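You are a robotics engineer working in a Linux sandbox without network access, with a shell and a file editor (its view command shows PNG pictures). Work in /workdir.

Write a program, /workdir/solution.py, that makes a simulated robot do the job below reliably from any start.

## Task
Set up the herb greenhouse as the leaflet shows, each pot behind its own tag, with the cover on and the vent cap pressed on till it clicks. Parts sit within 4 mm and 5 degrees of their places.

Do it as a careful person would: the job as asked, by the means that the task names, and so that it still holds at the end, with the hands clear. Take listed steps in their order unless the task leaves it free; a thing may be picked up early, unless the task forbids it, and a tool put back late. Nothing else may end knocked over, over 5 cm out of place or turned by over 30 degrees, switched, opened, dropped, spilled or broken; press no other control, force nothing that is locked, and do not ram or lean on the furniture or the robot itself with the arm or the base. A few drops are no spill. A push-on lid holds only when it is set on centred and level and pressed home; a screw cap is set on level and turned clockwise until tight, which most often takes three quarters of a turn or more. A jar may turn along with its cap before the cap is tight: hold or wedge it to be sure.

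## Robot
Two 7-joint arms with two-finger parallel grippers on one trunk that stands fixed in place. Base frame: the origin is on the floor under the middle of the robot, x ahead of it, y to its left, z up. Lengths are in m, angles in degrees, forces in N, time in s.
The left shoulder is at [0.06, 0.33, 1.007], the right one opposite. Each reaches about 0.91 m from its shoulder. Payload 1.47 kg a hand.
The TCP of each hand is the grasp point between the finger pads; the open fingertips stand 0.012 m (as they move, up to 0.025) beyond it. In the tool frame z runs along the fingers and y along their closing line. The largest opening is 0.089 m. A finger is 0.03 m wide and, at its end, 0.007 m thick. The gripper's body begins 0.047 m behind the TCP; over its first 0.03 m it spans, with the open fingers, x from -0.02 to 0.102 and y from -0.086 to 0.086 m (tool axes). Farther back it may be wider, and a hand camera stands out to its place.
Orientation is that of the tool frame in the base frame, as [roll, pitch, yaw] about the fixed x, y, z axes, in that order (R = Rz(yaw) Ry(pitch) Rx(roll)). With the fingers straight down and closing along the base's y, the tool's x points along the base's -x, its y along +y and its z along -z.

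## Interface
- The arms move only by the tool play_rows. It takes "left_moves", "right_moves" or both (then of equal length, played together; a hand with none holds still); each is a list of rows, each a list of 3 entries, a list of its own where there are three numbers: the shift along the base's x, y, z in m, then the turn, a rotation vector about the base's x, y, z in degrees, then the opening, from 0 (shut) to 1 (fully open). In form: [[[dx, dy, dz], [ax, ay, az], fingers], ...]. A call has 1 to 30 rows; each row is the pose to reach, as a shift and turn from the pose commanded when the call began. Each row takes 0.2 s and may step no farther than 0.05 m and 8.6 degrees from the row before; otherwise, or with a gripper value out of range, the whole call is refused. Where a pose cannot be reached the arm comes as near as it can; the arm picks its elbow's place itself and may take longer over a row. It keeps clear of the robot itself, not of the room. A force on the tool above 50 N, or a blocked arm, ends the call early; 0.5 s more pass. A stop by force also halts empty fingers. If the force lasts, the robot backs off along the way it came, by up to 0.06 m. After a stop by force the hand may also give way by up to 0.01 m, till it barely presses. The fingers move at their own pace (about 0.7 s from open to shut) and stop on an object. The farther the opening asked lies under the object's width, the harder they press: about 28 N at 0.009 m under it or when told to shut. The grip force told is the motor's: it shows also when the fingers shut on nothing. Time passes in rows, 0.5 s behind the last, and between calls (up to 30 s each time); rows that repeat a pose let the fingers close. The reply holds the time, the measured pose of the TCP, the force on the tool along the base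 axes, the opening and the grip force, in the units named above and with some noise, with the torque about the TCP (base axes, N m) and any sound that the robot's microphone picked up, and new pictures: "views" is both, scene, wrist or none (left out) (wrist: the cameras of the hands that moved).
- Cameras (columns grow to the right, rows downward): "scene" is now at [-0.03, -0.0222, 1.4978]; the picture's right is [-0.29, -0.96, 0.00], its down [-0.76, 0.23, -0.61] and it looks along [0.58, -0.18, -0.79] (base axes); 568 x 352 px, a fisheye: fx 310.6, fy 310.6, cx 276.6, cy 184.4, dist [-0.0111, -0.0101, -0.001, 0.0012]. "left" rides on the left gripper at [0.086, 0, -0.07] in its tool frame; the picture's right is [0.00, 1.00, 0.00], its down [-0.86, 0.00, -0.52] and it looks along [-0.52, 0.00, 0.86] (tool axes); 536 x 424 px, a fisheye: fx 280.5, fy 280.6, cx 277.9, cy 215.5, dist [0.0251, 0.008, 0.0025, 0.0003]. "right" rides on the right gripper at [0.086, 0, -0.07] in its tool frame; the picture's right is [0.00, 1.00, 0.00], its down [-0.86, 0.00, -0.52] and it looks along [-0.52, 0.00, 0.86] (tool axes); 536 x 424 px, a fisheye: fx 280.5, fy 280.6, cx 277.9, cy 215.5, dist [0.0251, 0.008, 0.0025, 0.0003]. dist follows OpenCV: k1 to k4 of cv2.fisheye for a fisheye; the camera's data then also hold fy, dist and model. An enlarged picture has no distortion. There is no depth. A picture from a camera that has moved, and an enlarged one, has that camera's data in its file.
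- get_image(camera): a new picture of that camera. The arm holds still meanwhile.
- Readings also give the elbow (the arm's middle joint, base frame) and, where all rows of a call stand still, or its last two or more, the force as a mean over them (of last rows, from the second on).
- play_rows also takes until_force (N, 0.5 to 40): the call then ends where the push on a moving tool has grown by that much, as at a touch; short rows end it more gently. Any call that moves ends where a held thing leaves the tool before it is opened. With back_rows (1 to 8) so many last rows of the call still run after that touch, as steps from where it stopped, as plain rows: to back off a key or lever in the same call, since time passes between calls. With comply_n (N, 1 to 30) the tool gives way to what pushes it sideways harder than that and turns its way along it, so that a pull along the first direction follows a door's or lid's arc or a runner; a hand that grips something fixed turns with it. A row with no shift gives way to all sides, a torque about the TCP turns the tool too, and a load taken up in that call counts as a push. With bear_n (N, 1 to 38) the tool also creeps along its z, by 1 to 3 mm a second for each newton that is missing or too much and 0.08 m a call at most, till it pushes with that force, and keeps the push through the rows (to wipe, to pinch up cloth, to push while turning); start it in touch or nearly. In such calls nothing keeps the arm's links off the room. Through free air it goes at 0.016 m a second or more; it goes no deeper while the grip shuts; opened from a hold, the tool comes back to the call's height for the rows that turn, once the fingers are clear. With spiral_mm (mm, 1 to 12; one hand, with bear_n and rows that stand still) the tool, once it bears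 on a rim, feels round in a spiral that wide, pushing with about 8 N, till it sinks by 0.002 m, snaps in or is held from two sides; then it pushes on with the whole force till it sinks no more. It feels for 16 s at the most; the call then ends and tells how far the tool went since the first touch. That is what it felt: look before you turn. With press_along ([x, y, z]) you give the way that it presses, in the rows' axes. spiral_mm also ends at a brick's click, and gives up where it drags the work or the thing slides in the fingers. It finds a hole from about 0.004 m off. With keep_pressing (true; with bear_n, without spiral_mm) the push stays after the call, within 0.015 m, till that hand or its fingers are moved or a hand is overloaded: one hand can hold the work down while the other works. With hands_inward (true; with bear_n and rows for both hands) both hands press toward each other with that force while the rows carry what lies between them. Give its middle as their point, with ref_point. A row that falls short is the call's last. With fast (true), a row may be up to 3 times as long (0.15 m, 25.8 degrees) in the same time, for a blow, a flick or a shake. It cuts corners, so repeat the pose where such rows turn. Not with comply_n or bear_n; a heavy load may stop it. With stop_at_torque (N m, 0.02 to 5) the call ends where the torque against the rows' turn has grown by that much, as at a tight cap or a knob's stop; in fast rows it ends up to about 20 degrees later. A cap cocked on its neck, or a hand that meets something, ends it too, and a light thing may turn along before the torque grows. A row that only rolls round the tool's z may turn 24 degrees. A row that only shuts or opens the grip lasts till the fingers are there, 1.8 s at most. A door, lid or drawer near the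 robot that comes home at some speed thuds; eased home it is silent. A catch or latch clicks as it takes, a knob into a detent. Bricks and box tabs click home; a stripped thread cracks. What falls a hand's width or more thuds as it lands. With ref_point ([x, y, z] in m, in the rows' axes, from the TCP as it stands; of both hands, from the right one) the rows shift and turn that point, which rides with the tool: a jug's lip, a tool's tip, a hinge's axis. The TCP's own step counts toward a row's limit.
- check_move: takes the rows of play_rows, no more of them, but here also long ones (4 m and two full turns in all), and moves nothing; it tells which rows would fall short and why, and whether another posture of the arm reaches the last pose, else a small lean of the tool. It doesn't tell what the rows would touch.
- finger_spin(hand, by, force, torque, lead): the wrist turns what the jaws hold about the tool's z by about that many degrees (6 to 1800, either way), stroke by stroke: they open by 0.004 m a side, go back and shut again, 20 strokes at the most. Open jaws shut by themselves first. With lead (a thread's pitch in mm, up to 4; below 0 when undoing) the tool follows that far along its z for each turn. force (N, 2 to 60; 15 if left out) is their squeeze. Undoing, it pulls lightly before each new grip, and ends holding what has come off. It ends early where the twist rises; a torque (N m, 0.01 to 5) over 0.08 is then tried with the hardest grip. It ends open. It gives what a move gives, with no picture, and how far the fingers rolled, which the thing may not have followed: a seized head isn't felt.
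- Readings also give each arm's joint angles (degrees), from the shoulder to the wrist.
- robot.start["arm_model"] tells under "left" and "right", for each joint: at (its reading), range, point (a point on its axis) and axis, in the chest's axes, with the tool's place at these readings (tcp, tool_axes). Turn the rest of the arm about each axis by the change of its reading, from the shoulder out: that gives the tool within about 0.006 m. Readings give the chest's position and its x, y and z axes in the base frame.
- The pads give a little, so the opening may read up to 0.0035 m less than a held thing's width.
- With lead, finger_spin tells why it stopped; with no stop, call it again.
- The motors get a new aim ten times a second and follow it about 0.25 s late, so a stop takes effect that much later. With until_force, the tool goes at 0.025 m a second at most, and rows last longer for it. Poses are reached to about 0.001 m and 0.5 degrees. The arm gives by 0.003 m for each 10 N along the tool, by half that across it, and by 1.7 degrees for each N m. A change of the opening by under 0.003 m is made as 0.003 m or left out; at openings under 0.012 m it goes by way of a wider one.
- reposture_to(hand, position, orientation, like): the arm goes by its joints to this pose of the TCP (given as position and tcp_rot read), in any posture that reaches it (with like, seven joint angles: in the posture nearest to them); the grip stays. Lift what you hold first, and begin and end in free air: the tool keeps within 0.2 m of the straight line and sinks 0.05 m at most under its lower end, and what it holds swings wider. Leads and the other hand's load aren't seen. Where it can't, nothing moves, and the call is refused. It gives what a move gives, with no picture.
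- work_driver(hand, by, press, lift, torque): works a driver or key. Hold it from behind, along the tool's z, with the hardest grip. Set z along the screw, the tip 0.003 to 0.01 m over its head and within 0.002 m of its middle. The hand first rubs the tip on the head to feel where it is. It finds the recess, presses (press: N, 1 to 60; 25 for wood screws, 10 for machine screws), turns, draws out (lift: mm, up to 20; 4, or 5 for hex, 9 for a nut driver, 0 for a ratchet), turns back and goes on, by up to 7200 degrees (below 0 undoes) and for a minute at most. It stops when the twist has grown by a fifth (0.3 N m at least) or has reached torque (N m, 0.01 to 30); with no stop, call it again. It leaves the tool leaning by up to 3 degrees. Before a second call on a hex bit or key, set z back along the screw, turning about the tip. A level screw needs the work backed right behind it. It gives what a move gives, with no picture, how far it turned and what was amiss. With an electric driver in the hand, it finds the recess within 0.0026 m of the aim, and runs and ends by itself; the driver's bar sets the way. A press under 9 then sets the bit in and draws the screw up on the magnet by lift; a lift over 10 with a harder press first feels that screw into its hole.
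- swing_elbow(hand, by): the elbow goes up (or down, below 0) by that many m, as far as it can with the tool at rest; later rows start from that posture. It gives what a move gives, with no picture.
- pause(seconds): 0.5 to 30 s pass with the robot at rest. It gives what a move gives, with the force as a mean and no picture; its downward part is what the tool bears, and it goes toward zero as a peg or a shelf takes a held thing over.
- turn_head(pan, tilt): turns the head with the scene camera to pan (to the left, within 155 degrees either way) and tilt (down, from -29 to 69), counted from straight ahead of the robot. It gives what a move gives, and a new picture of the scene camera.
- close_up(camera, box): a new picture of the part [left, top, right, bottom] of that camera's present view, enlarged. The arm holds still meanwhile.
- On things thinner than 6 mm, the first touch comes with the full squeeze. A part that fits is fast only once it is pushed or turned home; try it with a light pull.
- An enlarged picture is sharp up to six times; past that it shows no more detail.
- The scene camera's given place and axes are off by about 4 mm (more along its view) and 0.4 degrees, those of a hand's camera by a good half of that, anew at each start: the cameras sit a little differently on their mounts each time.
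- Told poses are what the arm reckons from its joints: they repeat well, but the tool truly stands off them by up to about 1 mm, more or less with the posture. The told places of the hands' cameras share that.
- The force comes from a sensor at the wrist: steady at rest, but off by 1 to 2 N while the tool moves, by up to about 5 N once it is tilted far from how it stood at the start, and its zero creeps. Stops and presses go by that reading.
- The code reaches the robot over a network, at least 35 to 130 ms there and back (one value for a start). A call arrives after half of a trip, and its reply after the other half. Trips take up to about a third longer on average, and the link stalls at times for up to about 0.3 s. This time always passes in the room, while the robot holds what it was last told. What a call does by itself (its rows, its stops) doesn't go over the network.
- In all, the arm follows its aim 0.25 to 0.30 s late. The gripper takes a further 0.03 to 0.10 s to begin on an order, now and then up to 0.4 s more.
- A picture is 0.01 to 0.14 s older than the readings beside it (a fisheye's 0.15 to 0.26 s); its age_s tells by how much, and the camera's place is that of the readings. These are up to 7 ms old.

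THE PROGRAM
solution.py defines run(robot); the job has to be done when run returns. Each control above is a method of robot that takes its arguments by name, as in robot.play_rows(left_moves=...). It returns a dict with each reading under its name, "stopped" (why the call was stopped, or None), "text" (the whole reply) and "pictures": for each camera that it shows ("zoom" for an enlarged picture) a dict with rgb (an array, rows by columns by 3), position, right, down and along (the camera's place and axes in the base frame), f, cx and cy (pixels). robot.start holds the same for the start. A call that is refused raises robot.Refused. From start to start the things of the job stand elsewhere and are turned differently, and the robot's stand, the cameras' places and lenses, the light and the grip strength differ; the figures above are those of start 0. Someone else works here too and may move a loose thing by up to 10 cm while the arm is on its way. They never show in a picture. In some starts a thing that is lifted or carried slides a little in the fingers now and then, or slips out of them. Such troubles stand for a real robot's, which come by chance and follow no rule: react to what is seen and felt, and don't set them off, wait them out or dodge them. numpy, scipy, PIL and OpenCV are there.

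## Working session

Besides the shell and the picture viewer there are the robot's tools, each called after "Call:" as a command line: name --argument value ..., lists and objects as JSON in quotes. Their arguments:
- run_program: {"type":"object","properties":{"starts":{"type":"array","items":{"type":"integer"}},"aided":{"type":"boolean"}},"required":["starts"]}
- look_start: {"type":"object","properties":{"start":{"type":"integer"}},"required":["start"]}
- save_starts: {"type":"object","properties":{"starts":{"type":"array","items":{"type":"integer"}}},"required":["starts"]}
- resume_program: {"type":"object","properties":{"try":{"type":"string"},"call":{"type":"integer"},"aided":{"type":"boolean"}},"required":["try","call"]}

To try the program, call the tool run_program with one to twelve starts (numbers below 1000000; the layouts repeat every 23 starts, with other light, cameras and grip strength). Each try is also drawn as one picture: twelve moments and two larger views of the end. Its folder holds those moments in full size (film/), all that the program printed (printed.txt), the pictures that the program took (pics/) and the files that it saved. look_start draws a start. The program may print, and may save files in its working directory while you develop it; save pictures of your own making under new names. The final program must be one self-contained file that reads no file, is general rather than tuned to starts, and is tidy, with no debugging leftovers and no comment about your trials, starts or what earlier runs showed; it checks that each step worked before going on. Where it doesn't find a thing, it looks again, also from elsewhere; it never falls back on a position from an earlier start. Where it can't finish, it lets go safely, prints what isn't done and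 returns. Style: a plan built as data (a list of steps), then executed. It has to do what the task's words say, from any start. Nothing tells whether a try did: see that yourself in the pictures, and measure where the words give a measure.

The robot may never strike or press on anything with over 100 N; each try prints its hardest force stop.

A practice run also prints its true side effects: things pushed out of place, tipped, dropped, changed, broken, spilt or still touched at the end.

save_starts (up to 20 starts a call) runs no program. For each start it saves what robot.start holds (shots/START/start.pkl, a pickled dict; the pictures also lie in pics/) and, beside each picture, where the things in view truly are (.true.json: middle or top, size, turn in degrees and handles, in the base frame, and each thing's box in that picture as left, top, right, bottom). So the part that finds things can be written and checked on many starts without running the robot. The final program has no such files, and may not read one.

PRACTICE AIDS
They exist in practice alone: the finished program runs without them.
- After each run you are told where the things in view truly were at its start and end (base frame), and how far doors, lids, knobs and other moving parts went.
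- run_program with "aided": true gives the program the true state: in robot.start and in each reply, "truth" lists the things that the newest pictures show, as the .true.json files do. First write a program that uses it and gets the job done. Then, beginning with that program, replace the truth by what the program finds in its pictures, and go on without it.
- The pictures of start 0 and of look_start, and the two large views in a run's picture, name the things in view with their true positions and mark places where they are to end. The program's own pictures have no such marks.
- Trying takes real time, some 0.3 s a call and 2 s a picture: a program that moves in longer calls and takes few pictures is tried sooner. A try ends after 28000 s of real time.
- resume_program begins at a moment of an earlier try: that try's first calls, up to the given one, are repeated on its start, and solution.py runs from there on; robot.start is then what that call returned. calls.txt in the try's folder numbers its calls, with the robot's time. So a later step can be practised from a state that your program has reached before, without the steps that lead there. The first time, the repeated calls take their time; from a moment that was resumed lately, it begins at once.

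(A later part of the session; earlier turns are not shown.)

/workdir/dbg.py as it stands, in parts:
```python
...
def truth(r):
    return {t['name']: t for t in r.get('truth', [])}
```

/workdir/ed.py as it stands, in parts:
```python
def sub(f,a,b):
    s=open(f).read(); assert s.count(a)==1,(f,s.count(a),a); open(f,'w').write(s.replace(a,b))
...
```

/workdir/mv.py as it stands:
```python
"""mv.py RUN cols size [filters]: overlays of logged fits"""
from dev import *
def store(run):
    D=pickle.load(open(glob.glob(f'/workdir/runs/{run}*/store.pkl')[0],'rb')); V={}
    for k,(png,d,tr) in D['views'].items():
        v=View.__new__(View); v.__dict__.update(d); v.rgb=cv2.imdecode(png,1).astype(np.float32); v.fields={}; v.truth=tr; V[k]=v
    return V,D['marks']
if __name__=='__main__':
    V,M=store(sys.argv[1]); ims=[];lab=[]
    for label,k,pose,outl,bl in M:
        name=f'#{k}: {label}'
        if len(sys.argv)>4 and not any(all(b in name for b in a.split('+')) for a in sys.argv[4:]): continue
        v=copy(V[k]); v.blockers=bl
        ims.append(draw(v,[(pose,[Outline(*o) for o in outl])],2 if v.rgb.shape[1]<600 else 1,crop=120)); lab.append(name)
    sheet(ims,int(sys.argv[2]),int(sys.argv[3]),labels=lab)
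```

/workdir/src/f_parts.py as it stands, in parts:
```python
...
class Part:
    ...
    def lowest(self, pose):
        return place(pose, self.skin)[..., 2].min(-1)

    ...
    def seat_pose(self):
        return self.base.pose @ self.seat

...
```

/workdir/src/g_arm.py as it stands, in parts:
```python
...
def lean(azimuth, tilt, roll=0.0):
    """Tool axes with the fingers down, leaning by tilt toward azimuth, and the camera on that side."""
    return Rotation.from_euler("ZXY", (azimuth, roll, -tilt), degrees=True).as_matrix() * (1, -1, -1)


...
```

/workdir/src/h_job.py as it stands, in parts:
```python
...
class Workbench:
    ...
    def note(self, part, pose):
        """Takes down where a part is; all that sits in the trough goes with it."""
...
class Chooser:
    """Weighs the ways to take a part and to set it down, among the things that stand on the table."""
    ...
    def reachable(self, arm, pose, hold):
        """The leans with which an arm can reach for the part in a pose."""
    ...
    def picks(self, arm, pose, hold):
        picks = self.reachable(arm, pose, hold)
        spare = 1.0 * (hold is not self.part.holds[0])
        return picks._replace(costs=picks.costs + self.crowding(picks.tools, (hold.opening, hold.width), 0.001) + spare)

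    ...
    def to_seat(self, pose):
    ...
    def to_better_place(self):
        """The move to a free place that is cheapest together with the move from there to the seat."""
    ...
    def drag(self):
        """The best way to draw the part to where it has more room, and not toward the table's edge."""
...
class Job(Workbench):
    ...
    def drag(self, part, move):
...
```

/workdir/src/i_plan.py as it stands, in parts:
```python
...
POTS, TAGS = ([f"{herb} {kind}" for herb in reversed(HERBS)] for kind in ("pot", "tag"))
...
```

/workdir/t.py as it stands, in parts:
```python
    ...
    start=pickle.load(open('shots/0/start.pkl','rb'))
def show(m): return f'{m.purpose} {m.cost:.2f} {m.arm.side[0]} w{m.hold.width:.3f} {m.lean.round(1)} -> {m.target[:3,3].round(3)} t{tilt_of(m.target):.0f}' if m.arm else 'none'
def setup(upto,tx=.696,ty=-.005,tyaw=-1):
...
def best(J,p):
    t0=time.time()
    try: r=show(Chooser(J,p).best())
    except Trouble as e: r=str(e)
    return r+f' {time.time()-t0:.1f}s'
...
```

```bash
cd /workdir && sed -n 1,380p src/h_job.py
```

```text
# ---------------------------------------------------------------- finding the parts

Find = namedtuple("Find", "score pose rest")
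POOR_FIT, GOOD_FIT, SURE_FIT = 0.4, 0.55, 0.85
COARSE, FINE = (0.006, 0.003, 0.0015), (0.004, 0.002, 0.001, 0.0005)
SEARCH_PASSES = ((3, 2, 1, 0.8), (1.2, 1, 0.8))
HEAD_POSES = ((0, 44), (12, 50), (-12, 38))
SURVEY_AT, SURVEY_RADIUS = [np.array((0.69, y, TABLE)) for y in (0.15, -0.15, 0.45, -0.45)], 0.22
HOVER_TILTS, HOVER_SHIFTS = range(15, 55, 5), (0, 0.07, -0.07)
CARRY_GAP, CARRY_MARGIN = 0.02, 0.014


def merit(found, enough=0.6):
    return found.support * min(1.0, found.seen / enough)


def best_of(finds):
    return max(finds, key=lambda find: find.score, default=Find(0.0, None, None))


def around(pose, outlines, margin):
    """The corners of a box round the outlines of a part."""
    points = place(pose, np.vstack([outline.points for outline in outlines]))
    return box(*zip(points.min(0) - margin, points.max(0) + margin))


class Workbench:
    """What is known of the parts, and the means to look for them."""

    def __init__(self, robot):
        self.robot = robot
        self.arms = [Arm(robot, "left"), Arm(robot, "right")]
        self.worker = None
        self.parts = make_parts()
        self.trough = self.parts["trough"]
        self.table = TABLE
        self.fixtures = {}
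        self.head_turns = 0

    def others(self, part):
        return [other for other in self.parts.values() if other is not part and other.pose is not None]

    def obstacles(self, part):
        """All that is known to stand on the table, but for one part."""
        groups = [other.solids() for other in self.others(part)] + list(self.fixtures.values())
        return [body for group in groups for body in group]

    def retire(self, arm):
        """Takes an empty hand to its place at the side, and the arm into its usual posture."""
        if arm is self.worker:
            with suppress(Trouble):
                self.travel(arm, arm.home)
        arm.go_home()

    def use(self, arm):
        """Parks the other arm, or both."""
        for idle in self.arms:
            if idle is not arm and norm(between(idle.aim, idle.home)[:3]) > 0.01:
                self.retire(idle)
        self.worker = arm

    def travel(self, arm, goal, descend=True):
        """Takes the hand across to the goal, with a gap over all that is in the way.

        A load goes gently and no higher than it must. Where reach is short, the way bows toward the shoulder.
        """
        body, start, end = hand_points(max(arm.width, arm.opening)), arm.posture(arm.aim), arm.posture(goal)
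        if arm.load:
            body = np.vstack([body, place(arm.held, arm.load.skin)])
            start[2] = end[2] = min(start[2], end[2])
        count = int(max(norm((end - start)[:3]) / 0.01, norm((end - start)[3:]) / 4)) + 2
        line = np.array([pose_of(at[:3], lean(*at[3:])) for at in np.linspace(start, end, count)])
        bow = np.sin(np.linspace(0, np.pi, count))[:, None] * unit((arm.shoulder - line[:, :3, 3]) * (1, 1, 0))
        ramps = 0.015 * np.maximum(0, np.abs(np.arange(count) - np.arange(count)[:, None]) - 1)
        relief, ways = Relief(self.obstacles(arm.load), self.table + BOARD, CARRY_MARGIN), []
        for depth in (0, 0.03, 0.06, 0.1):
            path = line.copy()
            path[:, :3, 3] += depth * bow
            path[:, 2, 3] += (np.maximum(0, CARRY_GAP - relief.gap(place(path, body))) - ramps).max(1)
            ways.append((max(1, arm.strain(path).max()) + 10 * depth, path))
        path = min(ways, key=lambda way: way[0])[1]
        arm.move(*path, goal if descend else path[-1], step=0.014 if arm.load else 0.04, settle=3)

    def hover(self, part, point, distance, earlier=(), face=None):
        """Brings a hand's camera over a point, for a clear view that differs from the earlier ones and shows a face."""
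        relief = Relief(self.obstacles(part), self.table)
        ring, steps = point + circle(0.5 * part.radius, 0, count=12), np.linspace(0.05, 0.6, 20)[:, None, None]
        choices = []
        for arm, tilt, shift in product(self.arms, HOVER_TILTS, HOVER_SHIFTS):
            axes = lean(heading(point - arm.shoulder), tilt)
            pose = pose_of(point - axes @ (distance * arm.mount[:3, 2] + arm.mount[:3, 3] + (0, shift, 0)), axes)
            eye = place(pose, arm.mount[:3, 3])
            hidden = np.mean(relief.gap(np.swapaxes(ring + steps * (eye - ring), 0, 1)) < 0)
            sameness = sum(max(0, 1 - norm((eye - view.pose[:3, 3])[:2]) / 0.14) for view in earlier)
            cost = arm.strain(pose) + 1.5 * (arm is not self.worker) + 2 * hidden + sameness + 3 * abs(shift)
            edgeways = 0 if face is None else max(0, 1.5 - 5 * abs(unit(eye - point) @ face))
            choices.append((cost + edgeways, arm, pose))
        _, arm, pose = min(choices, key=lambda choice: choice[0])
        self.use(arm)
        if arm.contorted():
            self.retire(arm)
        arm.opening = FULL_OPENING
        self.travel(arm, pose, descend=False)
        if arm.mount_support < 0.9:
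            arm.calibrate(arm.look())
        return arm

    def masked(self, view, part):
        """A view without the other parts of the same colour."""
        colour = part.shape.colour
        return view.past(body for other in self.others(part) if colour and other.shape.colour == colour
                         for body in other.solids())

    def judge(self, views, part, pose, rest, reaches):
        """Fits a part that is taken to lie in a certain way."""
        found = fit(views, pose, rest.outlines, part.spread(0.005, 0 if rest.steady else 8, 5), reaches, part.centre)
        score, colour = merit(found), part.shape.colour
        if colour:
            score *= min(1.0, 0.4 + 1.5 * max(painted(view, found.pose, rest.outlines, colour) for view in views))
        return Find(score, found.pose, rest)

    def search(self, view, part, middle, radius):
        """The likenesses of a part within radius of middle; in any pose if it may have been upset."""
        view, cell = self.masked(view, part), part.shape.cell
        origin, finds = pose_of((*middle[:2], self.table)), []
        for steady in (True, False) if part.upset else (True,):
            peaks = [Find(score, pose, rest) for rest in part.shape.rests if rest.steady == steady
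                     for score, pose in sweep(view, rest.outlines, origin @ np.array(rest.poses), radius, cell, 4)]
            for peak in sorted(peaks, key=lambda find: -find.score)[:4 if steady else 8]:
                find = best_of(self.judge([view], part, peak.pose, peak.rest, cell * np.array(reaches))
                               for reaches in SEARCH_PASSES)
                finds.append(find._replace(pose=self.levelled(view, part, find, peak.pose[2, 3])))
        return sorted(finds, key=lambda find: -find.score)

    def levelled(self, view, part, find, level):
        """One view tells distance poorly: slides a find along the line of sight to where it can rest."""
        if view.from_afar:
            return view.slid(find.pose, level)
        lowest = part.skin[:, 2].min()
        for support in part.shape.supports if find.rest.steady else ():
            if -0.0075 < find.pose[2, 3] + lowest - self.table - support < 0.0025:
                return view.slid(find.pose, self.table + support - lowest)
        return find.pose

    def look_round(self):
        """The head camera's view with the arms out of the way, from a new head pose each time."""
        self.use(None)
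        pan, tilt = HEAD_POSES[self.head_turns % len(HEAD_POSES)]
        self.head_turns += 1
        return View(self.robot.turn_head(pan=pan, tilt=tilt)["pictures"]["scene"])

    def survey(self, *parts):
        """Finds parts roughly, anywhere on the table, with the head's camera."""
        wide, square = self.look_round(), rectangle(2 * SURVEY_RADIUS, 2 * SURVEY_RADIUS, 0.03)
        views = [View(close_up(self.robot, "scene", wide, square + middle)) for middle in SURVEY_AT]
        for part in parts:
            find = best_of(find for view, middle in zip(views, SURVEY_AT)
                           for find in self.search(view, part, middle, SURVEY_RADIUS))
            if find.score > POOR_FIT:
                self.note(part, find.pose)

    def note(self, part, pose):
        """Takes down where a part is; all that sits in the trough goes with it."""
        if part is self.trough:
            pose = upright(pose[:3, 3], nearest(yaw_of(pose), 0, 180))
            self.table = pose[2, 3]
        if part.placed and part.pose is not None:
            for other in self.others(part):
                if other.placed:
                    other.pose = pose @ inv(part.pose) @ other.pose
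        if not part.placed and not part.upset:
            part.first_pose = pose
            self.fixtures[part.name] = [place(pose, body) for body in part.shape.holder]
        part.pose = pose

    def look_closer(self, part, guess, wide):
        """Fits a part to enlarged views from two sides."""
        middle, views = place(guess.pose, part.centre), []
        for _ in range(2):
            face = guess.pose[:3, 0] if np.ptp(part.skin[:, 0]) < 0.2 * part.radius else None
            arm = self.hover(part, middle, 0.19 + 0.45 * part.radius, views or [wide], face)
            views.append(self.masked(arm.look(middle + box(*[(-part.radius - 0.01, part.radius + 0.01)] * 3)), part))
        finds = [guess] + [find for view in views for find in self.search(view, part, middle, 0.025)[:4]]
        finds = [self.judge(views, part, find.pose, find.rest, reaches)
                 for find in finds for reaches in ((0.008,) + COARSE + (0.001,), (0.002, 0.001, 0.001))]
        return best_of(find._replace(score=find.score + 0.04 * find.rest.steady) for find in finds
                       if part.lowest(find.pose) > self.table - 0.008), views

    def right_way_up(self, views, part, pose):
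        """Tells a part's top from its underside by whether its ring of vent holes shows."""
        if not (part.shape.vents and part.upset):
            return pose
        slants = sorted(((unit((view.pose - pose)[:3, 3]) @ pose[:3, 2], view) for view in views),
                        key=lambda pair: -abs(pair[0]))
        faces = [(pose if slant > 0 else part.flipped(pose), view) for slant, view in slants if abs(slant) > 0.4]
        for face, view in faces:
            if part.vent_holes(view, face)[0] > 0.035:
                return face
        return part.flipped(faces[0][0]) if faces else part.alike(pose, flips=True)

    def places_to_look(self, part):
        """Where it was; where the head's camera sees it; then all along the table. With each, how far to stand off."""
        for anew in (False, True):
            if anew:
                self.survey(part)
            yield from ((part.middle(), farther) for farther in (1.0, 1.4, 1.4))
        yield from ((point, 1.7) for point in SURVEY_AT)

    def find(self, part):
        """Finds a part exactly, with a hand's camera."""
        wides = []
        for point, farther in self.places_to_look(part):
            wides.append(self.hover(part, point, farther * (0.2 + 0.45 * part.radius), wides).look())
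            find, views = best_of(self.search(wides[-1], part, point, 0.12 * farther)), wides[-1:]
            part.upset |= find.score < GOOD_FIT and part is not self.trough
            if find.score > POOR_FIT and (part.upset or find.score < GOOD_FIT):
                find, views = self.look_closer(part, find, wides[-1])
            if find.score > GOOD_FIT:
                self.note(part, part.alike(self.right_way_up(views, part, find.pose)))
                part.rest, part.views, part.height_known = find.rest, views, part is self.trough
                return
        raise Trouble(f"the {part.name} is nowhere to be seen")


# ---------------------------------------------------------------- choosing grips

# The hand meets the part with a lean (azimuth, tilt, roll, share off the pads' middle) and brings it to target.
# Its purpose is "seat", "aside" (to a free place) or "drag" (under the fingertips, off what it lies against).
Move = namedtuple("Move", "cost purpose arm hold lean target", defaults=[None] * 5)
NO_MOVE = Move(np.inf)
TILTS = range(-35, 65, 5)
EASY, AWKWARD, HOPELESS = 1.8, 4.2, 7.0
OUT_OF_REACH, DRAG = 3.0, 0.04


class Picks(namedtuple("Picks", "leans tools costs")):
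    """Ways for the hand to meet a part."""

    def only(self, which):
        return Picks(*(column[which] for column in self))


def cheapest(moves):
    return min(moves, key=lambda move: move.cost, default=NO_MOVE)


class Chooser:
    """Weighs the ways to take a part and to set it down, among the things that stand on the table."""

    def __init__(self, bench, part, failures=()):
        self.bench, self.part, self.failures = bench, part, failures
        self.near, self.wide = (Relief(bench.obstacles(part), bench.table, margin) for margin in (0, 0.006))
        self.firsts = [other.first_pose[:3, 3] for other in bench.parts.values() if other.first_pose is not None]
        self.front = min(first[0] for first in self.firsts)

    def tool(self, pose, hold, angles):
        """The tool's pose for a grip, as deep as what lies under the part allows."""
        point = place(pose, hold.point)
        floor = max(self.near.under(point), self.part.lowest(pose))
        return pinch(point, hold.width, np.clip(point[2] - floor - 0.001, 0.001, hold.depth), *angles)

    def crowding(self, tools, widths, allowed):
        """The cost of a hand's being near things, where it may stay higher by allowed."""
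        points = place(tools, hand_points(*widths))
        lift, wide_lift = (np.maximum(0, -relief.gap(points)) for relief in (self.near, self.wide))
        beyond = np.maximum(0, lift - allowed)
        return (np.minimum(lift, allowed) / 0.012 + np.minimum(beyond / 0.001, 2 + beyond / 0.005)
                + 0.4 * np.minimum(1, (wide_lift - lift) / 0.01))

    def disfavour(self, tools, pose):
        """The cost of meeting the part much as in the last tries that failed."""
        return sum(0.25 + np.maximum(0, 1 - norm((tools - failed)[..., :3, :3], axis=(-1, -2)) / 0.7)
                   for failed in self.failures[-5:] if apart(failed, pose) < 0.07)

    def reachable(self, arm, pose, hold):
        """The leans with which an arm can reach for the part in a pose."""
        axes = [axis for axis in np.array(hold.axes) @ pose[:3, :3].T if abs(axis[2]) < 0.65]
        leans = np.array([(heading(axis) - 90, tilt, np.degrees(np.arcsin(axis[2])), off) for axis in axes
                          for tilt in TILTS for off in ((0, 0.3, -0.3) if self.part.upset else (0,))]).reshape(-1, 4)
        tools = np.array([self.tool(pose, hold, angles) for angles in leans]).reshape(-1, 4, 4)
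        costs = arm.effort(tools) + np.abs(leans[:, 3]) + (leans[:, 2] / 50) ** 2
        costs += 0.4 * (self.bench.worker not in (None, arm))
        return Picks(leans, tools, costs + self.disfavour(tools, pose)).only(costs < OUT_OF_REACH)

    def picks(self, arm, pose, hold):
        picks = self.reachable(arm, pose, hold)
        spare = 1.0 * (hold is not self.part.holds[0])
        return picks._replace(costs=picks.costs + self.crowding(picks.tools, (hold.opening, hold.width), 0.001) + spare)

    def carry(self, purpose, arm, pose, hold, picks, target):
        """The cheapest of the picks for bringing the part from pose to target, in any spin that fits."""
        targets = np.array([target @ upright((0, 0, 0), sum(spins)) for spins in product(self.part.shape.spins, hold.askew)])
        targets[:, 2, 3] += self.part.lowest(target) - self.part.lowest(targets)
        ends = targets[:, None] @ inv(pose) @ picks.tools
        swing = np.abs(ends[..., :3, :3] - picks.tools[:, :3, :3]).sum((-1, -2))
        costs = picks.costs + arm.effort(ends) + 0.03 * swing + 4 * ends[..., 2, 1] ** 2
        spins, rows = np.unravel_index(np.argsort(costs, axis=None)[:400], costs.shape)
        allowed = self.part.setting.drop if purpose == "seat" else 0.004
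        costs = costs[spins, rows] + self.crowding(ends[spins, rows], (hold.release, hold.width), allowed)
        return cheapest(Move(cost, purpose, arm, hold, picks.leans[row], targets[spin])
                        for cost, spin, row in zip(costs, spins, rows))

    def to_seat(self, pose):
        part, hold = self.part, self.part.holds[0]
        least, best, most = hold.pitches
        moves = []
        for arm in self.bench.arms:
            leans, tools, costs = self.picks(arm, pose, hold)
            up = pose[:3, 2] @ tools[:, :3, :3]
            pitch = np.degrees(np.arctan2(up[:, 0], -up[:, 2]))
            costs = costs + 0.8 * (1 - 1 / (1 + ((pitch - best) / 18) ** 2))
            picks = Picks(leans, tools, costs).only((pitch > least - 1) & (pitch < most + 1))
            moves.append(self.carry("seat", arm, pose, hold, picks, part.seat_pose()))
        return cheapest(moves)

    def free_poses(self, pitches):
        """Poses on free parts of the table: in front of the trough, and where parts stood at first."""
        part, bench = self.part, self.bench
        if not part.shape.stable:
            return [part.first_pose]
        spots = [(self.front, bench.trough.pose[1, 3] + y, bench.table) for y in (0, 0.07, -0.07)]
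        spots += [(x, y, bench.table + BOARD) for x, y, _ in self.firsts]
        poses = [pose_of(spot) @ laid(part.shape.solids, 0, yaw, pitch) for spot in spots for pitch in pitches
                 for yaw in (range(0, 360, 30) if pitch % 180 else [0])]
        swollen = part.centre + 1.3 * (part.skin - part.centre)
        return [pose for pose in poses if self.wide.gap(place(pose, swollen)) > -0.012]

    def to_better_place(self):
        """The move to a free place that is cheapest together with the move from there to the seat."""
        part, best = self.part, NO_MOVE
        ways = [(arm, hold, self.picks(arm, part.pose, hold)) for arm in self.bench.arms for hold in part.holds]
        ways = [(arm, hold, picks.only(np.argsort(picks.costs)[:150])) for arm, hold, picks in ways]
        moves = [(cheapest(self.carry("aside", arm, part.pose, hold, picks, target) for arm, hold, picks in ways), target)
                 for target in self.free_poses(part.shape.stable)]
        for move, target in sorted(moves, key=lambda pair: pair[0].cost)[:40]:
            if move.cost < min(best.cost, HOPELESS):
                best = cheapest([best, move._replace(cost=move.cost + self.to_seat(target).cost)])
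        return best

    def drag(self):
        """The best way to draw the part to where it has more room, and not toward the table's edge."""
        part, moves = self.part, []
        body, hand = place(part.pose, part.skin), hand_points(0)
        roomy, whims = Relief(self.bench.obstacles(part), self.bench.table, 0.02), default_rng(len(self.failures))
        for shift in circle(DRAG, 0, count=12):
            top, steps, end = part.top(shift), np.linspace(0 * shift, shift, 5)[:, None], body + shift
            cost = AWKWARD + whims.uniform(0, 0.4) + 3 * np.mean(roomy.under(end) > end[:, 2] + 0.003)
            cost += 4 * (self.near.gap(body + steps[1:]).min() < min(0, self.near.gap(body)) - 0.004)
            cost += 3 * np.mean(self.near.under(end) > end[:, 2] + 0.004)
            cost += 3 * (shift[0] < -0.2 * DRAG and end[:, 0].mean() < self.front - 0.01)
            for arm, swing, tilt in product(self.bench.arms, range(-90, 91, 30), (5, 15, 25, 35)):
                angles = (heading(top - arm.shoulder) + swing, tilt)
                tool = pinch(top, 0, 0.0005, *angles)
                scrape = max(0, -0.001 - self.near.gap(place(tool, hand) + steps).min())
                moves.append(Move(cost + arm.effort(tool) + scrape / 0.002 + 0.4 * (arm is not self.bench.worker),
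                                  "drag", arm, None, angles, shifted(part.pose, shift)))
        return cheapest(moves)

    def best(self):
        move = self.to_seat(self.part.pose)
        if move.cost > EASY:
            detour = self.to_better_place()
            move = cheapest([move, detour._replace(cost=detour.cost + 0.3)])
        if move.cost > AWKWARD and self.part.upset and self.part.shape.stable:
            move = cheapest([move, self.drag()])
        if move.cost > HOPELESS:
            raise Trouble(f"no hand can get at the {self.part.name}")
        return move


# ---------------------------------------------------------------- handling the parts

PRESS_LIMIT = 44
MOVES_PER_TRY = 5
SLIDE = 0.008


class Job(Workbench):
```

```bash
cd /workdir && sed -n 381,710p src/h_job.py; cat src/i_plan.py; cat zcfg.py zinj.py ed.py st.py mk.sh mkd.sh
```

```text
    def __init__(self, robot):
        super().__init__(robot)
        self.failures = []
        self.clicked = False

    def approach(self, part, move):
        """Brings the open hand over a part, looks at it once more and tells the tool's pose for the grip."""
        arm, hold, rest = move.arm, move.hold, part.rest
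        chooser = Chooser(self, part)
        self.use(arm)
        self.failures.append(chooser.tool(part.pose, hold, move.lean))
        arm.opening = hold.opening
        self.travel(arm, shifted(self.failures[-1], 0.05 * UP), descend=False)
        view = self.masked(arm.look(around(part.pose, rest.close, 0.012)), part)
        spread = part.spread(0.002, 0 if rest.steady else 2, 2)
        pose = part.flipped(part.pose) if part.shape.vents and tilt_of(part.pose) > 90 else part.pose
        found = max((fit(part.views + [view], pose, rest.close, spread, reaches, hold.point)
                     for reaches in (FINE[1:], COARSE + FINE[2:])), key=merit)
        check = fit([view], found.pose, rest.close, part.spread(0.0003, 0, 0), (0.001,))
        if merit(check, 0.3) < POOR_FIT:
            raise Trouble(f"the {part.name} is no longer where it was")
        part.pose = found.pose @ inv(pose) @ part.pose
        return chooser.tool(part.pose, hold, move.lean)

    def drag(self, part, move):
        arm, shift = move.arm, (move.target - part.pose)[:3, 3]
        self.use(arm)
        self.failures.append(pinch(part.top(shift), 0, 0.0005, *move.lean))
        if self.touch(self.failures[-1]) > 0.006:
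            raise Trouble(f"the fingers met something over the {part.name}")
        arm.rise(-0.001)
        arm.move(shifted(arm.aim, shift), step=0.004, until_force=3.5)
        arm.rise(0.05)
        part.pose = move.target

    def take(self, part, move):
        arm, hold = move.arm, move.hold
        part.upset = True
        goal = self.approach(part, move)
        flat = place(part.pose, hold.point)[2] < part.lowest(part.pose) + 0.004
        if arm.move(shifted(goal, 0.04 * UP), shifted(goal, -0.004 * flat * UP), step=0.005, until_force=3):
            if arm.pose[2, 3] > goal[2, 3] + 0.004:
                raise Trouble(f"the fingers met something over the {part.name}")
            arm.rise(0.0005 if flat else 0.001)
        arm.grip(0)
        if abs(arm.width - hold.width + 0.001) > 0.004:
            raise Trouble(f"the fingers did not close on the {part.name}")
        self.failures.pop()
        arm.load, arm.hold, arm.held = part, hold, inv(arm.pose) @ part.pose
        arm.held[1, 3] -= place(arm.held, hold.point)[1]
        arm.rise(0.03)

    def sight_load(self, arm, view):
        """Finds how the load sits in the fingers now."""
        part, pivot, outlines = arm.load, arm.hold.point, arm.load.shape.held
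        slides = [np.zeros(6)] + [s * step for step in np.diag([0.004] * 3 + [6] * 3) for s in (1, -1)]
        finds = []
        for slide in slides:
            found = fit([view], nudged(part.pose, slide, pivot), outlines, part.spread(0.002, 2, 3), FINE, pivot)
            if part.shape.vents:
                holes = part.vent_holes(view, found.pose)[1]
                found = fit([view], found.pose, outlines + holes, part.spread(0.002, 4, 1), FINE[2:], pivot)
            finds.append(Find(merit(found, 0.25) - 0.04 * slide.any(), found.pose, None))
            if finds[-1].score > SURE_FIT:
                break
        best = best_of(finds)
        if best.score < GOOD_FIT:
            raise Trouble(f"the {part.name} does not sit in the fingers as it should")
        part.pose, arm.held = best.pose, inv(arm.pose) @ best.pose

    def sight_trough(self, view):
        """Makes sure that the trough has not been moved meanwhile."""
        trough = self.trough
        found = fit([view], trough.pose, trough.shape.seated, (0.002, 0.002, 0, 0, 0, 1), COARSE)
        if found.support < SURE_FIT or apart(found.pose, trough.pose) > 0.003:
            find = best_of(self.search(view, trough, trough.pose[:3, 3], 0.12))
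            if find.score > max(GOOD_FIT, merit(found) + 0.05) and apart(find.pose, trough.pose) > 0.008:
                self.note(trough, find.pose)
            elif found.seen > 0.15 and found.support < POOR_FIT:
                raise Trouble("the trough is no longer where it was")

    def sight_seat(self, view, part):
        seat = part.seat_pose()
        found = fit([view.past(part.solids())], seat, part.setting.mark, (0.002, 0.002, 0, 0, 0, 0), FINE)
        if found.seen > 0.5 and found.support > 0.7:
            self.note(part.base, shifted(part.base.pose, (found.pose - seat)[:3, 3]))

    def over_seat(self, arm):
        """Takes a close look at the load and its seat."""
        part = arm.load
        view = arm.look(np.vstack([place(pose, part.skin) for pose in (part.pose, part.seat_pose())]))
        self.sight_load(arm, view)
        self.sight_seat(view, part)
        arm.aim = arm.pose

    def deliver(self, part, move):
        """Carries the load over its seat, lines it up and lowers it; a little aside if it meets an edge."""
        arm, setting, spin = move.arm, part.setting, inv(part.seat_pose()) @ move.target

        def tool(height, offset=(0, 0, 0)):
            return part.seat_pose() @ upright((*offset[:2], height), offset[2]) @ spin @ inv(arm.held)

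        nearer, higher = setting.standoff
        self.travel(arm, shifted(tool(higher), -nearer * turn(lean_of(tool(0))[0] * UP)[:, 0]))
        view = arm.look()
        self.sight_load(arm, view)
        self.sight_trough(view if part.shape.clear else view.past(part.solids()))
        self.sight_seat(view, part)
        if apart(arm.aim, tool(0)) > 0.003:
            self.travel(arm, tool(higher), descend=False)
        relief, entered = Relief(self.obstacles(part), self.table), False
        for offset in setting.tries * setting.leeway:
            for height in () if entered else setting.heights:
                arm.move(tool(height, offset), step=0.015, settle=3)
                self.over_seat(arm)
            brink = tool(part.height() if entered else setting.brink, offset)
            if not arm.move(brink, step=0.005, until_force=3) and not entered:
                arm.trim(brink, setting.leeway[:2])
            room = relief.gap(place(tool(0), hand_points(move.hold.release, move.hold.width)))
            lowest = np.clip(0.001 - room, setting.sink, setting.drop)
            arm.move(shifted(arm.aim, (lowest - part.height()) * UP), step=0.0025, until_force=3)
            enough = max(0, lowest) + setting.slack
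            if enough < part.height() < enough + SLIDE and not part.shape.clear:
                with suppress(Trouble):
                    self.over_seat(arm)
            if part.height() < enough:
                return self.let_go(arm, move.hold.release)
            entered = part.height() < setting.entry
            arm.rise(0.002 if entered else max(0.004, setting.heights[0] - part.height()))
        raise Trouble(f"the {part.name} does not go down on its seat")

    def set_down(self, arm, target):
        goal = target @ inv(arm.held)
        self.travel(arm, shifted(goal, 0.025 * UP))
        arm.move(shifted(goal, -0.014 * UP), step=0.003, until_force=2.5)
        self.let_go(arm, arm.hold.opening)

    def let_go(self, arm, opening):
        arm.load = None
        arm.grip(opening)
        arm.rise(0.05)

    def fingertip(self, point):
        """The steepest pose with the shut fingers on a point that the working arm reaches with ease."""
        poses = [pinch(point, 0, 0.0005, heading(point - self.worker.shoulder), tilt) for tilt in (18, 24, 30, 36)]
        return next((pose for pose in poses if self.worker.effort(pose) < 0.6), poses[-1])

    def touch(self, top):
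        """Sets the shut fingers lightly down toward a pose, and tells how far over it they met something."""
        arm = self.worker
        arm.grip(0)
        self.travel(arm, shifted(top, 0.03 * UP), descend=False)
        if not arm.move(shifted(top, 0.008 * UP), step=0.005, until_force=3):
            arm.move(shifted(top, -0.007 * UP), step=0.003, until_force=3)
        return (arm.pose - top)[2, 3]

    def in_place(self, part, pose):
        seat = part.seat_pose()
        point = part.holds[0].point
        miss = place(pose, point) - place(seat, point)
        twist = min(abs(nearest(yaw_of(pose) - yaw_of(seat) - spin, 0, 360)) for spin in part.shape.spins)
        return (norm(miss[:2]) < 0.004 and -0.006 < miss[2] < 0.0035 and tilt_of(pose) < 4.5
                and (twist < 4.5 or part.shape.spins is ROUND))

    def seen_seated(self, part, view):
        seat = part.seat_pose()
        tilt = 1 if len(part.shape.seated) > 1 else 0
        found = fit([view], seat, part.shape.seated, part.spread(0.002, tilt, 2), FINE, part.holds[0].point)
        return found.pose if merit(found, 0.3) > GOOD_FIT and self.in_place(part, found.pose) else None

    # The steps of the plan, and their checks.

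    def find_all(self, *parts):
        self.survey(*(part for part in parts if part.pose is None))

    def check_found(self, *parts):
        for part in parts:
            if part.pose is None:
                raise Trouble(f"the {part.name} is nowhere to be seen")

    def find_each(self, *parts):
        for part in parts:
            if part.rest is None:
                self.find(part)

    def read_leaflet(self, trough):
        behind = box((0.22, 0.3), (-0.3, 0.3), (0, 0.27)) + trough.pose[:3, 3]
        view = View(close_up(self.robot, "scene", self.look_round(), behind))
        corners = paper_corners(view)
        herbs = herbs_on_leaflet(view, corners)
        self.fixtures["leaflet"] = leaning_sheet(view, corners, self.table)
        for herb, y in zip(herbs, BAYS):
            for kind in ("pot", "tag"):
                self.parts[f"{herb} {kind}"].seat[1, 3] = y

    def put(self, part):
        """Brings a part to its seat; by way of a free place where no grip suits both ends."""
        part.placed = False
        if not part.upset:
            self.use(Chooser(self, part).to_seat(part.pose).arm)
        if part.upset or part.base is self.trough:
            self.find(self.trough)
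        for _ in range(MOVES_PER_TRY):
            self.find(part)
            if self.in_place(part, part.pose):
                return
            move = Chooser(self, part, self.failures).best()
            if move.purpose == "drag":
                self.drag(part, move)
                continue
            self.take(part, move)
            if move.purpose == "seat":
                return self.deliver(part, move)
            self.set_down(move.arm, move.target)
        raise Trouble(f"the {part.name} can't be laid so that it can be put in")

    def check_seated(self, part):
        seat = part.seat_pose()
        frame = around(seat, part.shape.seated, 0.008)
        view = self.worker.look(frame)
        pose = self.seen_seated(part, view)
        if pose is None:
            arm = self.hover(part, frame.mean(0), 0.17 + 0.3 * part.radius, [view])
            pose = self.seen_seated(part, arm.look(frame))
        if pose is None:
            part.placed = False
            raise Trouble(f"the {part.name} does not sit in its place")
        spot = place(pose, part.holds[0].point) - place(seat, part.holds[0].point)
        part.pose, part.placed, part.upset = shifted(seat, spot * (1, 1, 0)), True, False

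    def check_closed(self, cover):
        """A cover that has caught on the rim looks much alike, so its height is felt too."""
        self.check_seated(cover)
        spots = [place(cover.pose, (0, y, ROOF)) for y in (0.035, -0.035)]
        excess = self.touch(self.fingertip(min(spots, key=lambda spot: norm(spot - self.worker.shoulder))))
        self.worker.rise(0.04)
        if not -0.005 < excess < 0.0023:
            cover.placed, cover.upset = False, True
            raise Trouble("the cover does not sit down in the trough")

    def press(self, cap):
        """Presses on the cap's middle with shut fingers, straight down, till it clicks."""
        arm = self.worker
        if abs(self.touch(self.fingertip(place(cap.pose, CAP_HEIGHT * UP)))) > 0.005:
            raise Trouble("the cap is not felt where it should be")
        rest, way = arm.force, np.zeros(6)
        while not self.clicked and arm.force[2] - rest[2] < PRESS_LIMIT and way[2] > -0.06:
            step = np.array([*(0.0004 * (arm.force - rest)[:2]), -0.003, 0, 0, 0])
            reply = arm.send([step / 2, step, step])
            self.clicked, way = bool(reply.get("heard")), way + step
            if reply["stopped"]:
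                break
        if not reply["stopped"]:
            arm.send([-way * k / 6 for k in (1, 2, 3, 4, 5, 6, 6)])
        arm.aim = arm.pose
        arm.rise(0.05)
        arm.grip(FULL_OPENING)

    def check_clicked(self, cap):
        self.check_seated(cap)
        if not self.clicked:
            raise Trouble("the cap has not clicked")

    def look_over(self, *parts):
        """Puts back those parts that have not stayed in their places; a cover that lies on them is laid aside."""
        cover = self.parts["cover"]
        if cover.placed:
            return
        if cover.upset:
            self.find(cover)
            if Relief(self.trough.solids(), self.table).under(place(cover.pose, cover.skin)).max() > self.table + 0.01:
                move = Chooser(self, cover, self.failures).to_better_place()
                if move.cost > HOPELESS:
                    raise Trouble("no hand can get at the cover")
                self.take(cover, move)
                self.set_down(move.arm, move.target)
        for part in parts:
            try:
                self.check_seated(part)
            except Trouble:
                part.upset = True
                self.put(part)
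                self.check_seated(part)

    def check_placed(self, *parts):
        for part in parts:
            if not part.placed:
                raise Trouble(f"the {part.name} does not sit in its place")

    def unload(self, arm):
        """Sets the load down on a free place or, failing that, on whatever lies under it."""
        part, chooser = arm.load, Chooser(self, arm.load)
        picks = Picks(np.zeros((1, 4)), arm.pose[None], np.zeros(1))
        pitches = {0, 180 if part.shape.vents else 0, *part.shape.stable}
        move = cheapest(chooser.carry("aside", arm, part.pose, arm.hold, picks, target)
                        for target in chooser.free_poses(pitches))
        with suppress(Trouble):
            if move.cost < HOPELESS:
                self.set_down(arm, move.target)
        if arm.load:
            height = part.lowest(part.pose) - self.table
            with suppress(Trouble):
                arm.move(shifted(arm.aim, -(height + 0.005) * UP), step=0.005, until_force=2.5)
            self.let_go(arm, arm.hold.opening)

    def recover(self):
        """Empties the hand and lifts it clear. What has left it in the air is taken to have fallen straight."""
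        arm = self.worker
        if arm and arm.load:
            self.unload(arm)
            self.failures.append(arm.pose)
        elif arm and arm.width > arm.opening + 0.002:
            arm.grip(arm.width + 0.008)
        for part in self.parts.values():
            if part.upset and part.pose is not None:
                gap = Relief(self.obstacles(part), self.table + BOARD).gap(place(part.pose, part.skin))
                part.pose = shifted(part.pose, -max(0, gap) * UP)
        if arm:
            with suppress(Trouble):
                arm.rise(0.08 if arm.stuck else 0.02)

    def park(self):
        self.use(None)


# ---------------------------------------------------------------- the plan

TRIES = 9
# After a failed try, the plan goes on from so many steps back. After as many as its patience,
# a step is left to the look that follows, when there may be more room.
Step = namedtuple("Step", "title action check parts back patience", defaults=[0, TRIES])
# The bays that are far from the parts come first, so that nothing is carried over a plant.
POTS, TAGS = ([f"{herb} {kind}" for herb in reversed(HERBS)] for kind in ("pot", "tag"))
ALL = ["trough", *POTS, "cap", *TAGS, "cover", "deck"]
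PLAN = [
    Step("find the parts", Job.find_all, Job.check_found, ALL),
    Step("read the leaflet", Job.read_leaflet, Job.check_found, ["trough"]),
    Step("look closely at each part", Job.find_each, Job.check_found, ALL),
    Step("lay the deck in the trough", Job.put, Job.check_seated, ["deck"]),
    *(Step(f"hang the {pot} in its hole", Job.put, Job.check_seated, [pot], patience=4) for pot in POTS),
    Step("look over the pots", Job.look_over, Job.check_placed, POTS),
    *(Step(f"stick the {tag} in its slot", Job.put, Job.check_seated, [tag], patience=4) for tag in TAGS),
    Step("look over the pots and tags", Job.look_over, Job.check_placed, POTS + TAGS),
    Step("put the cover on", Job.put, Job.check_closed, ["cover"], back=1),
    Step("set the cap on the vent", Job.put, Job.check_seated, ["cap"]),
    Step("press the cap till it clicks", Job.press, Job.check_clicked, ["cap"], back=1),
]


def attempt(job, title, parts, *actions):
    """Runs the actions on the parts and tells whether all went well."""
    try:
        for action in actions:
            action(job, *(job.parts[name] for name in parts))
    except (Trouble, job.robot.Refused) as trouble:
        print(f"{title}: {trouble}")
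        return False
    return True


def run(robot):
    job, index, failures = Job(robot), 0, [0] * len(PLAN)
    while index < len(PLAN) and max(failures) < TRIES:
        step = PLAN[index]
        if attempt(job, step.title, step.parts, step.action, step.check):
            index += 1
        else:
            attempt(job, "freeing the hand", [], Job.recover)
            failures[index] += 1
            index += 1 if failures[index] == step.patience < TRIES else -step.back
    attempt(job, "parking", [], Job.park)
    undone = [step.title for step in PLAN[index:]]
    print("Not done: " + "; ".join(undone) if undone else "The greenhouse is set up.")
INJECT = {'tag': 1, 'cover': 1, 'cap': 1, 'pot': 1}; SEED = 8; WHEN = (0.0, 0.5)
# ---- practice only: open the fingers on the way, to rehearse picking fallen parts up again
import os
INJ = dict(left=dict(INJECT), rng=None)
_travel = Workbench.travel
def travel(self, arm, goal, **kw):
    if INJ['rng'] is None: INJ['rng'] = np.random.default_rng(SEED + int(abs(self.trough.pose[1, 3]) * 1e6) if self.trough.pose is not None else SEED)
    key = arm.load and next((k for k in INJ['left'] if k in arm.load.name and INJ['left'][k] > 0 and (k, arm.load.name) not in INJ), None)
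    if not key: return _travel(self, arm, goal, **kw)
    INJ[(key, arm.load.name)] = True
    rng, play = INJ['rng'], arm.play
    def fake(poses, **k):
        n = int(rng.uniform(*WHEN) * len(poses)); poses = [arm.aim] + list(poses); rows = poses[1:n + 1]; last = poses[n]
        tw = np.append(np.zeros(3), rng.normal(size=3) * (1, 1, 0.5)); tw *= 7 / norm(tw)
        rows += [nudged(last, tw * j) for j in range(1, rng.integers(1, 3))]
        more = poses[min(n + 1, len(poses) - 1)][:3, 3] - last[:3, 3]; end = rows[-1] if rows else last
        f = lambda p, o: [between(arm.aim, p)[:3].tolist(), between(arm.aim, p)[3:].tolist(), o]
        R = [f(p, 0.0) for p in rows][:26] + [f(shifted(end, more * (1, 1, 0) * j + 0.004 * j * UP), min(1, arm.hold.opening / FULL_OPENING)) for j in (1, 2, 2, 2)]
        log('INJECT DROP', arm.load.name, n, len(poses))
        arm.read(self.robot.play_rows(**{arm.side + '_moves': R})); arm.aim = arm.pose
        part, arm.load = arm.load, None; arm.opening = arm.hold.opening
        raise Trouble(f'(injected) {part.name} dropped')
    arm.play = fake
    try: _travel(self, arm, goal, **kw)
    finally: del arm.play
Workbench.travel = travel
def sub(f,a,b):
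    s=open(f).read(); assert s.count(a)==1,(f,s.count(a),a); open(f,'w').write(s.replace(a,b))
def cut(f,a,b,new):
    s=open(f).read(); i=s.index(a); j=s.index(b,i) if b else len(s); open(f,'w').write(s[:i]+new+s[j:])
H='src/h_job.py'; P='src/f_parts.py'; A='src/g_arm.py'; V='src/d_view.py'; G='src/b_geom.py'; F='src/e_fit.py'; L='src/i_plan.py'
import sys,glob,re
for d in sorted(glob.glob(f'runs/{sys.argv[1]}_*'), key=lambda s:int(s.split('start')[1])):
    try: L=open(d+'/log.txt').read().splitlines()
    except Exception as e: print(d,'no log'); continue
    tr=[l for l in L if 'TROUBLE' in l]
    touch=[l.split()[-1] for l in L if ' touch ' in l]
    trims={}
    for l in L:
        m=re.search(r'trim (deck|cover|cap|\w+ (?:pot|tag)) ',l)
        if m: trims[m[1]]=trims.get(m[1],0)+1
    print(d.split('_')[1], L[-1][:12], 'touch',touch, 'multi',{k:v for k,v in trims.items() if v>1}, 'heard',[l.split('HEARD')[1].strip() for l in L if 'HEARD' in l])
    seen=set()
    for l in tr:
        k=l[:11]
        if k not in seen: print('    ',re.sub(r'\s+',' ',l)[:130])
        seen.add(k)
#!/bin/bash
cat "$@" > /workdir/solution.py
#!/bin/bash
cd /workdir; cat src/*.py zdbg.py zhooks.py "$@" > solution.py; python3 -c "import ast;ast.parse(open('solution.py').read())"
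```

```bash
cd /workdir && python3 - <<'E'
from ed import *
sub('t.py',"w{m.hold.width:.3f} {m.lean.round(1)}","w{m.hold.width if m.hold else 0:.3f} {np.round(m.lean,1)}")
E
cat > t5.py <<'E'
from t import *
for run,name,keys in (('039_start57','sage tag',(187,)),('039_start70','basil tag',(306,354)),('039_start69','basil tag',(316,)),('039_start71','basil tag',(344,368,392))):
    V,M=store(run); tr=V[12].truth['herb trough'] if 'herb trough' in V[12].truth else None
    for k in keys:
        J,p=setup('basil tag',tr['centre'][0],tr['centre'][1],tr['yaw']+90)
        for n in TAGS:
            m=[m[2] for m in M if m[0]=='search '+n and 11<m[1]<35][0]; J.note(J.parts[n],m)
        for n in TAGS:
            if n==name: break
            J.parts[n].pose=J.parts[n].seat_pose(); J.parts[n].placed=True
        p=J.parts[name]; p.upset=True; p.pose=[m[2] for m in M if m[0]=='closer '+name and m[1]==k][0]
        print(run,k,best(J,p))
        print('   pose',p.pose[:3,3].round(3),'x',p.pose[:3,0].round(2),'y',p.pose[:3,1].round(2),'z',p.pose[:3,2].round(2),'first',p.first_pose[:3,3].round(3), 'low',p.lowest(p.pose).round(4))
        C=Chooser(J,p)
        for h in p.holds:
            for a in J.arms:
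                r=C.reachable(a,p.pose,h); pk=C.picks(a,p.pose,h)
                print('   ',h.width,a.side,len(r.costs), r.costs.min(initial=99).round(2), pk.costs.min(initial=99).round(2))
        print('   seat',show(C.to_seat(p.pose)),'| aside',show(C.to_better_place()),'| drag',show(C.drag()))
E
python3 t5.py
```

```text
039_start57 187 drag 6.17 l w0.000 [-47.1   5. ] -> [0.736 0.434 0.769] t91 2.3s
   pose [0.696 0.434 0.769] x [-1.   -0.02 -0.  ] y [-0.    0.03  1.  ] z [-0.02  1.   -0.03] first [0.701 0.453 0.75 ] low 0.7496
    0.0356 left 0 99.0 99.0
    0.0356 right 0 99.0 99.0
    0.0115 left 0 99.0 99.0
    0.0115 right 0 99.0 99.0
    0.05 left 50 0.0 8.89
    0.05 right 0 99.0 99.0
    0.003 left 110 0.0 1.74
    0.003 right 0 99.0 99.0
   seat none | aside aside 12.08 l w0.003 [-88.6 -20.    0.1   0. ] -> [0.593 0.318 0.767] t90 | drag drag 6.17 l w0.000 [-47.1   5. ] -> [0.736 0.434 0.769] t91
039_start70 306 drag 4.20 l w0.000 [-52.8  25. ] -> [0.795 0.434 0.766] t89 2.0s
   pose [0.761 0.454 0.766] x [ 0.99 -0.14  0.01] y [-0.01  0.01  1.  ] z [-0.14 -0.99  0.01] first [0.76 0.44 0.75] low 0.7489
    0.0356 left 0 99.0 99.0
    0.0356 right 0 99.0 99.0
    0.0115 left 0 99.0 99.0
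    0.0115 right 0 99.0 99.0
    0.05 left 54 0.0 1.4
    0.05 right 0 99.0 99.0
    0.003 left 71 0.01 1.11
    0.003 right 0 99.0 99.0
   seat none | aside aside 4.14 l w0.003 [82.1 40.  -0.4  0. ] -> [ 0.687 -0.169  0.767] t90 | drag drag 4.20 l w0.000 [-52.8  25. ] -> [0.795 0.434 0.766] t89
039_start70 354 drag 4.20 l w0.000 [-53.8  25. ] -> [0.805 0.421 0.779] t103 2.2s
   pose [0.77  0.441 0.779] x [ 0.93 -0.25  0.27] y [-0.31 -0.16  0.93] z [-0.19 -0.96 -0.23] first [0.76 0.44 0.75] low 0.7508
    0.0356 left 0 99.0 99.0
    0.0356 right 0 99.0 99.0
    0.0115 left 0 99.0 99.0
    0.0115 right 0 99.0 99.0
    0.05 left 25 0.07 1.1
    0.05 right 0 99.0 99.0
    0.003 left 99 0.1 1.1
    0.003 right 0 99.0 99.0
   seat none | aside aside 4.13 l w0.003 [ 75.2  35.  -15.7   0. ] -> [ 0.669 -0.169  0.767] t90 | drag drag 4.20 l w0.000 [-53.8  25. ] -> [0.805 0.421 0.779] t103
039_start69 316 drag 4.20 l w0.000 [-70.9  25. ] -> [0.759 0.175 0.751] t89 2.1s
   pose [0.725 0.195 0.751] x [ 0.01 -0.02 -1.  ] y [ 0.07  1.   -0.02] z [ 1.   -0.07  0.01] first [0.767 0.34  0.75 ] low 0.7497
    0.0356 left 25 0.0 0.0
    0.0356 right 0 99.0 99.0
    0.0115 left 28 0.0 5.64
    0.0115 right 0 99.0 99.0
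    0.05 left 78 0.31 5.48
    0.05 right 0 99.0 99.0
    0.003 left 0 99.0 99.0
    0.003 right 0 99.0 99.0
   seat none | aside aside 4.90 l w0.036 [-3.8 15.  -1.2  0. ] -> [0.593 0.265 0.752] t90 | drag drag 4.20 l w0.000 [-70.9  25. ] -> [0.759 0.175 0.751] t89
039_start71 344 drag 4.20 l w0.000 [-17.1  25. ] -> [0.814 0.512 0.741] t90 1.1s
   pose [0.779 0.532 0.741] x [-0. -0. -1.] y [ 0.94  0.35 -0.  ] z [ 0.35 -0.94  0.  ] first [0.765 0.39  0.75 ] low 0.7394
    0.0356 left 0 99.0 99.0
    0.0356 right 0 99.0 99.0
    0.0115 left 0 99.0 99.0
    0.0115 right 0 99.0 99.0
    0.05 left 19 0.0 1.0
    0.05 right 0 99.0 99.0
    0.003 left 0 99.0 99.0
    0.003 right 0 99.0 99.0
   seat none | aside aside 6.94 l w0.050 [20.3 20.  -0.1  0. ] -> [0.593 0.266 0.752] t90 | drag drag 4.20 l w0.000 [-17.1  25. ] -> [0.814 0.512 0.741] t90
039_start71 368 drag 4.20 l w0.000 [-19.7  25. ] -> [0.812 0.477 0.741] t90 1.1s
   pose [0.777 0.497 0.741] x [-0.01  0.   -1.  ] y [ 0.97  0.26 -0.01] z [ 0.26 -0.97 -0.  ] first [0.765 0.39  0.75 ] low 0.7396
    0.0356 left 0 99.0 99.0
    0.0356 right 0 99.0 99.0
    0.0115 left 0 99.0 99.0
    0.0115 right 0 99.0 99.0
    0.05 left 21 0.0 1.0
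    0.05 right 0 99.0 99.0
    0.003 left 0 99.0 99.0
    0.003 right 0 99.0 99.0
   seat none | aside aside 6.82 l w0.050 [14.9 15.   0.3  0. ] -> [0.593 0.266 0.752] t90 | drag drag 4.20 l w0.000 [-19.7  25. ] -> [0.812 0.477 0.741] t90
039_start71 392 drag 4.20 l w0.000 [-17.3  35. ] -> [0.851 0.517 0.742] t91 1.1s
   pose [0.817 0.537 0.742] x [ 0.    0.02 -1.  ] y [0.97 0.24 0.01] z [ 0.24 -0.97 -0.02] first [0.765 0.39  0.75 ] low 0.7395
    0.0356 left 0 99.0 99.0
    0.0356 right 0 99.0 99.0
    0.0115 left 0 99.0 99.0
    0.0115 right 0 99.0 99.0
    0.05 left 19 0.05 1.06
    0.05 right 0 99.0 99.0
    0.003 left 0 99.0 99.0
    0.003 right 0 99.0 99.0
   seat none | aside aside 7.22 l w0.050 [14.1 25.   1.1  0. ] -> [0.593 0.266 0.752] t90 | drag drag 4.20 l w0.000 [-17.3  35. ] -> [0.851 0.517 0.742] t91
```

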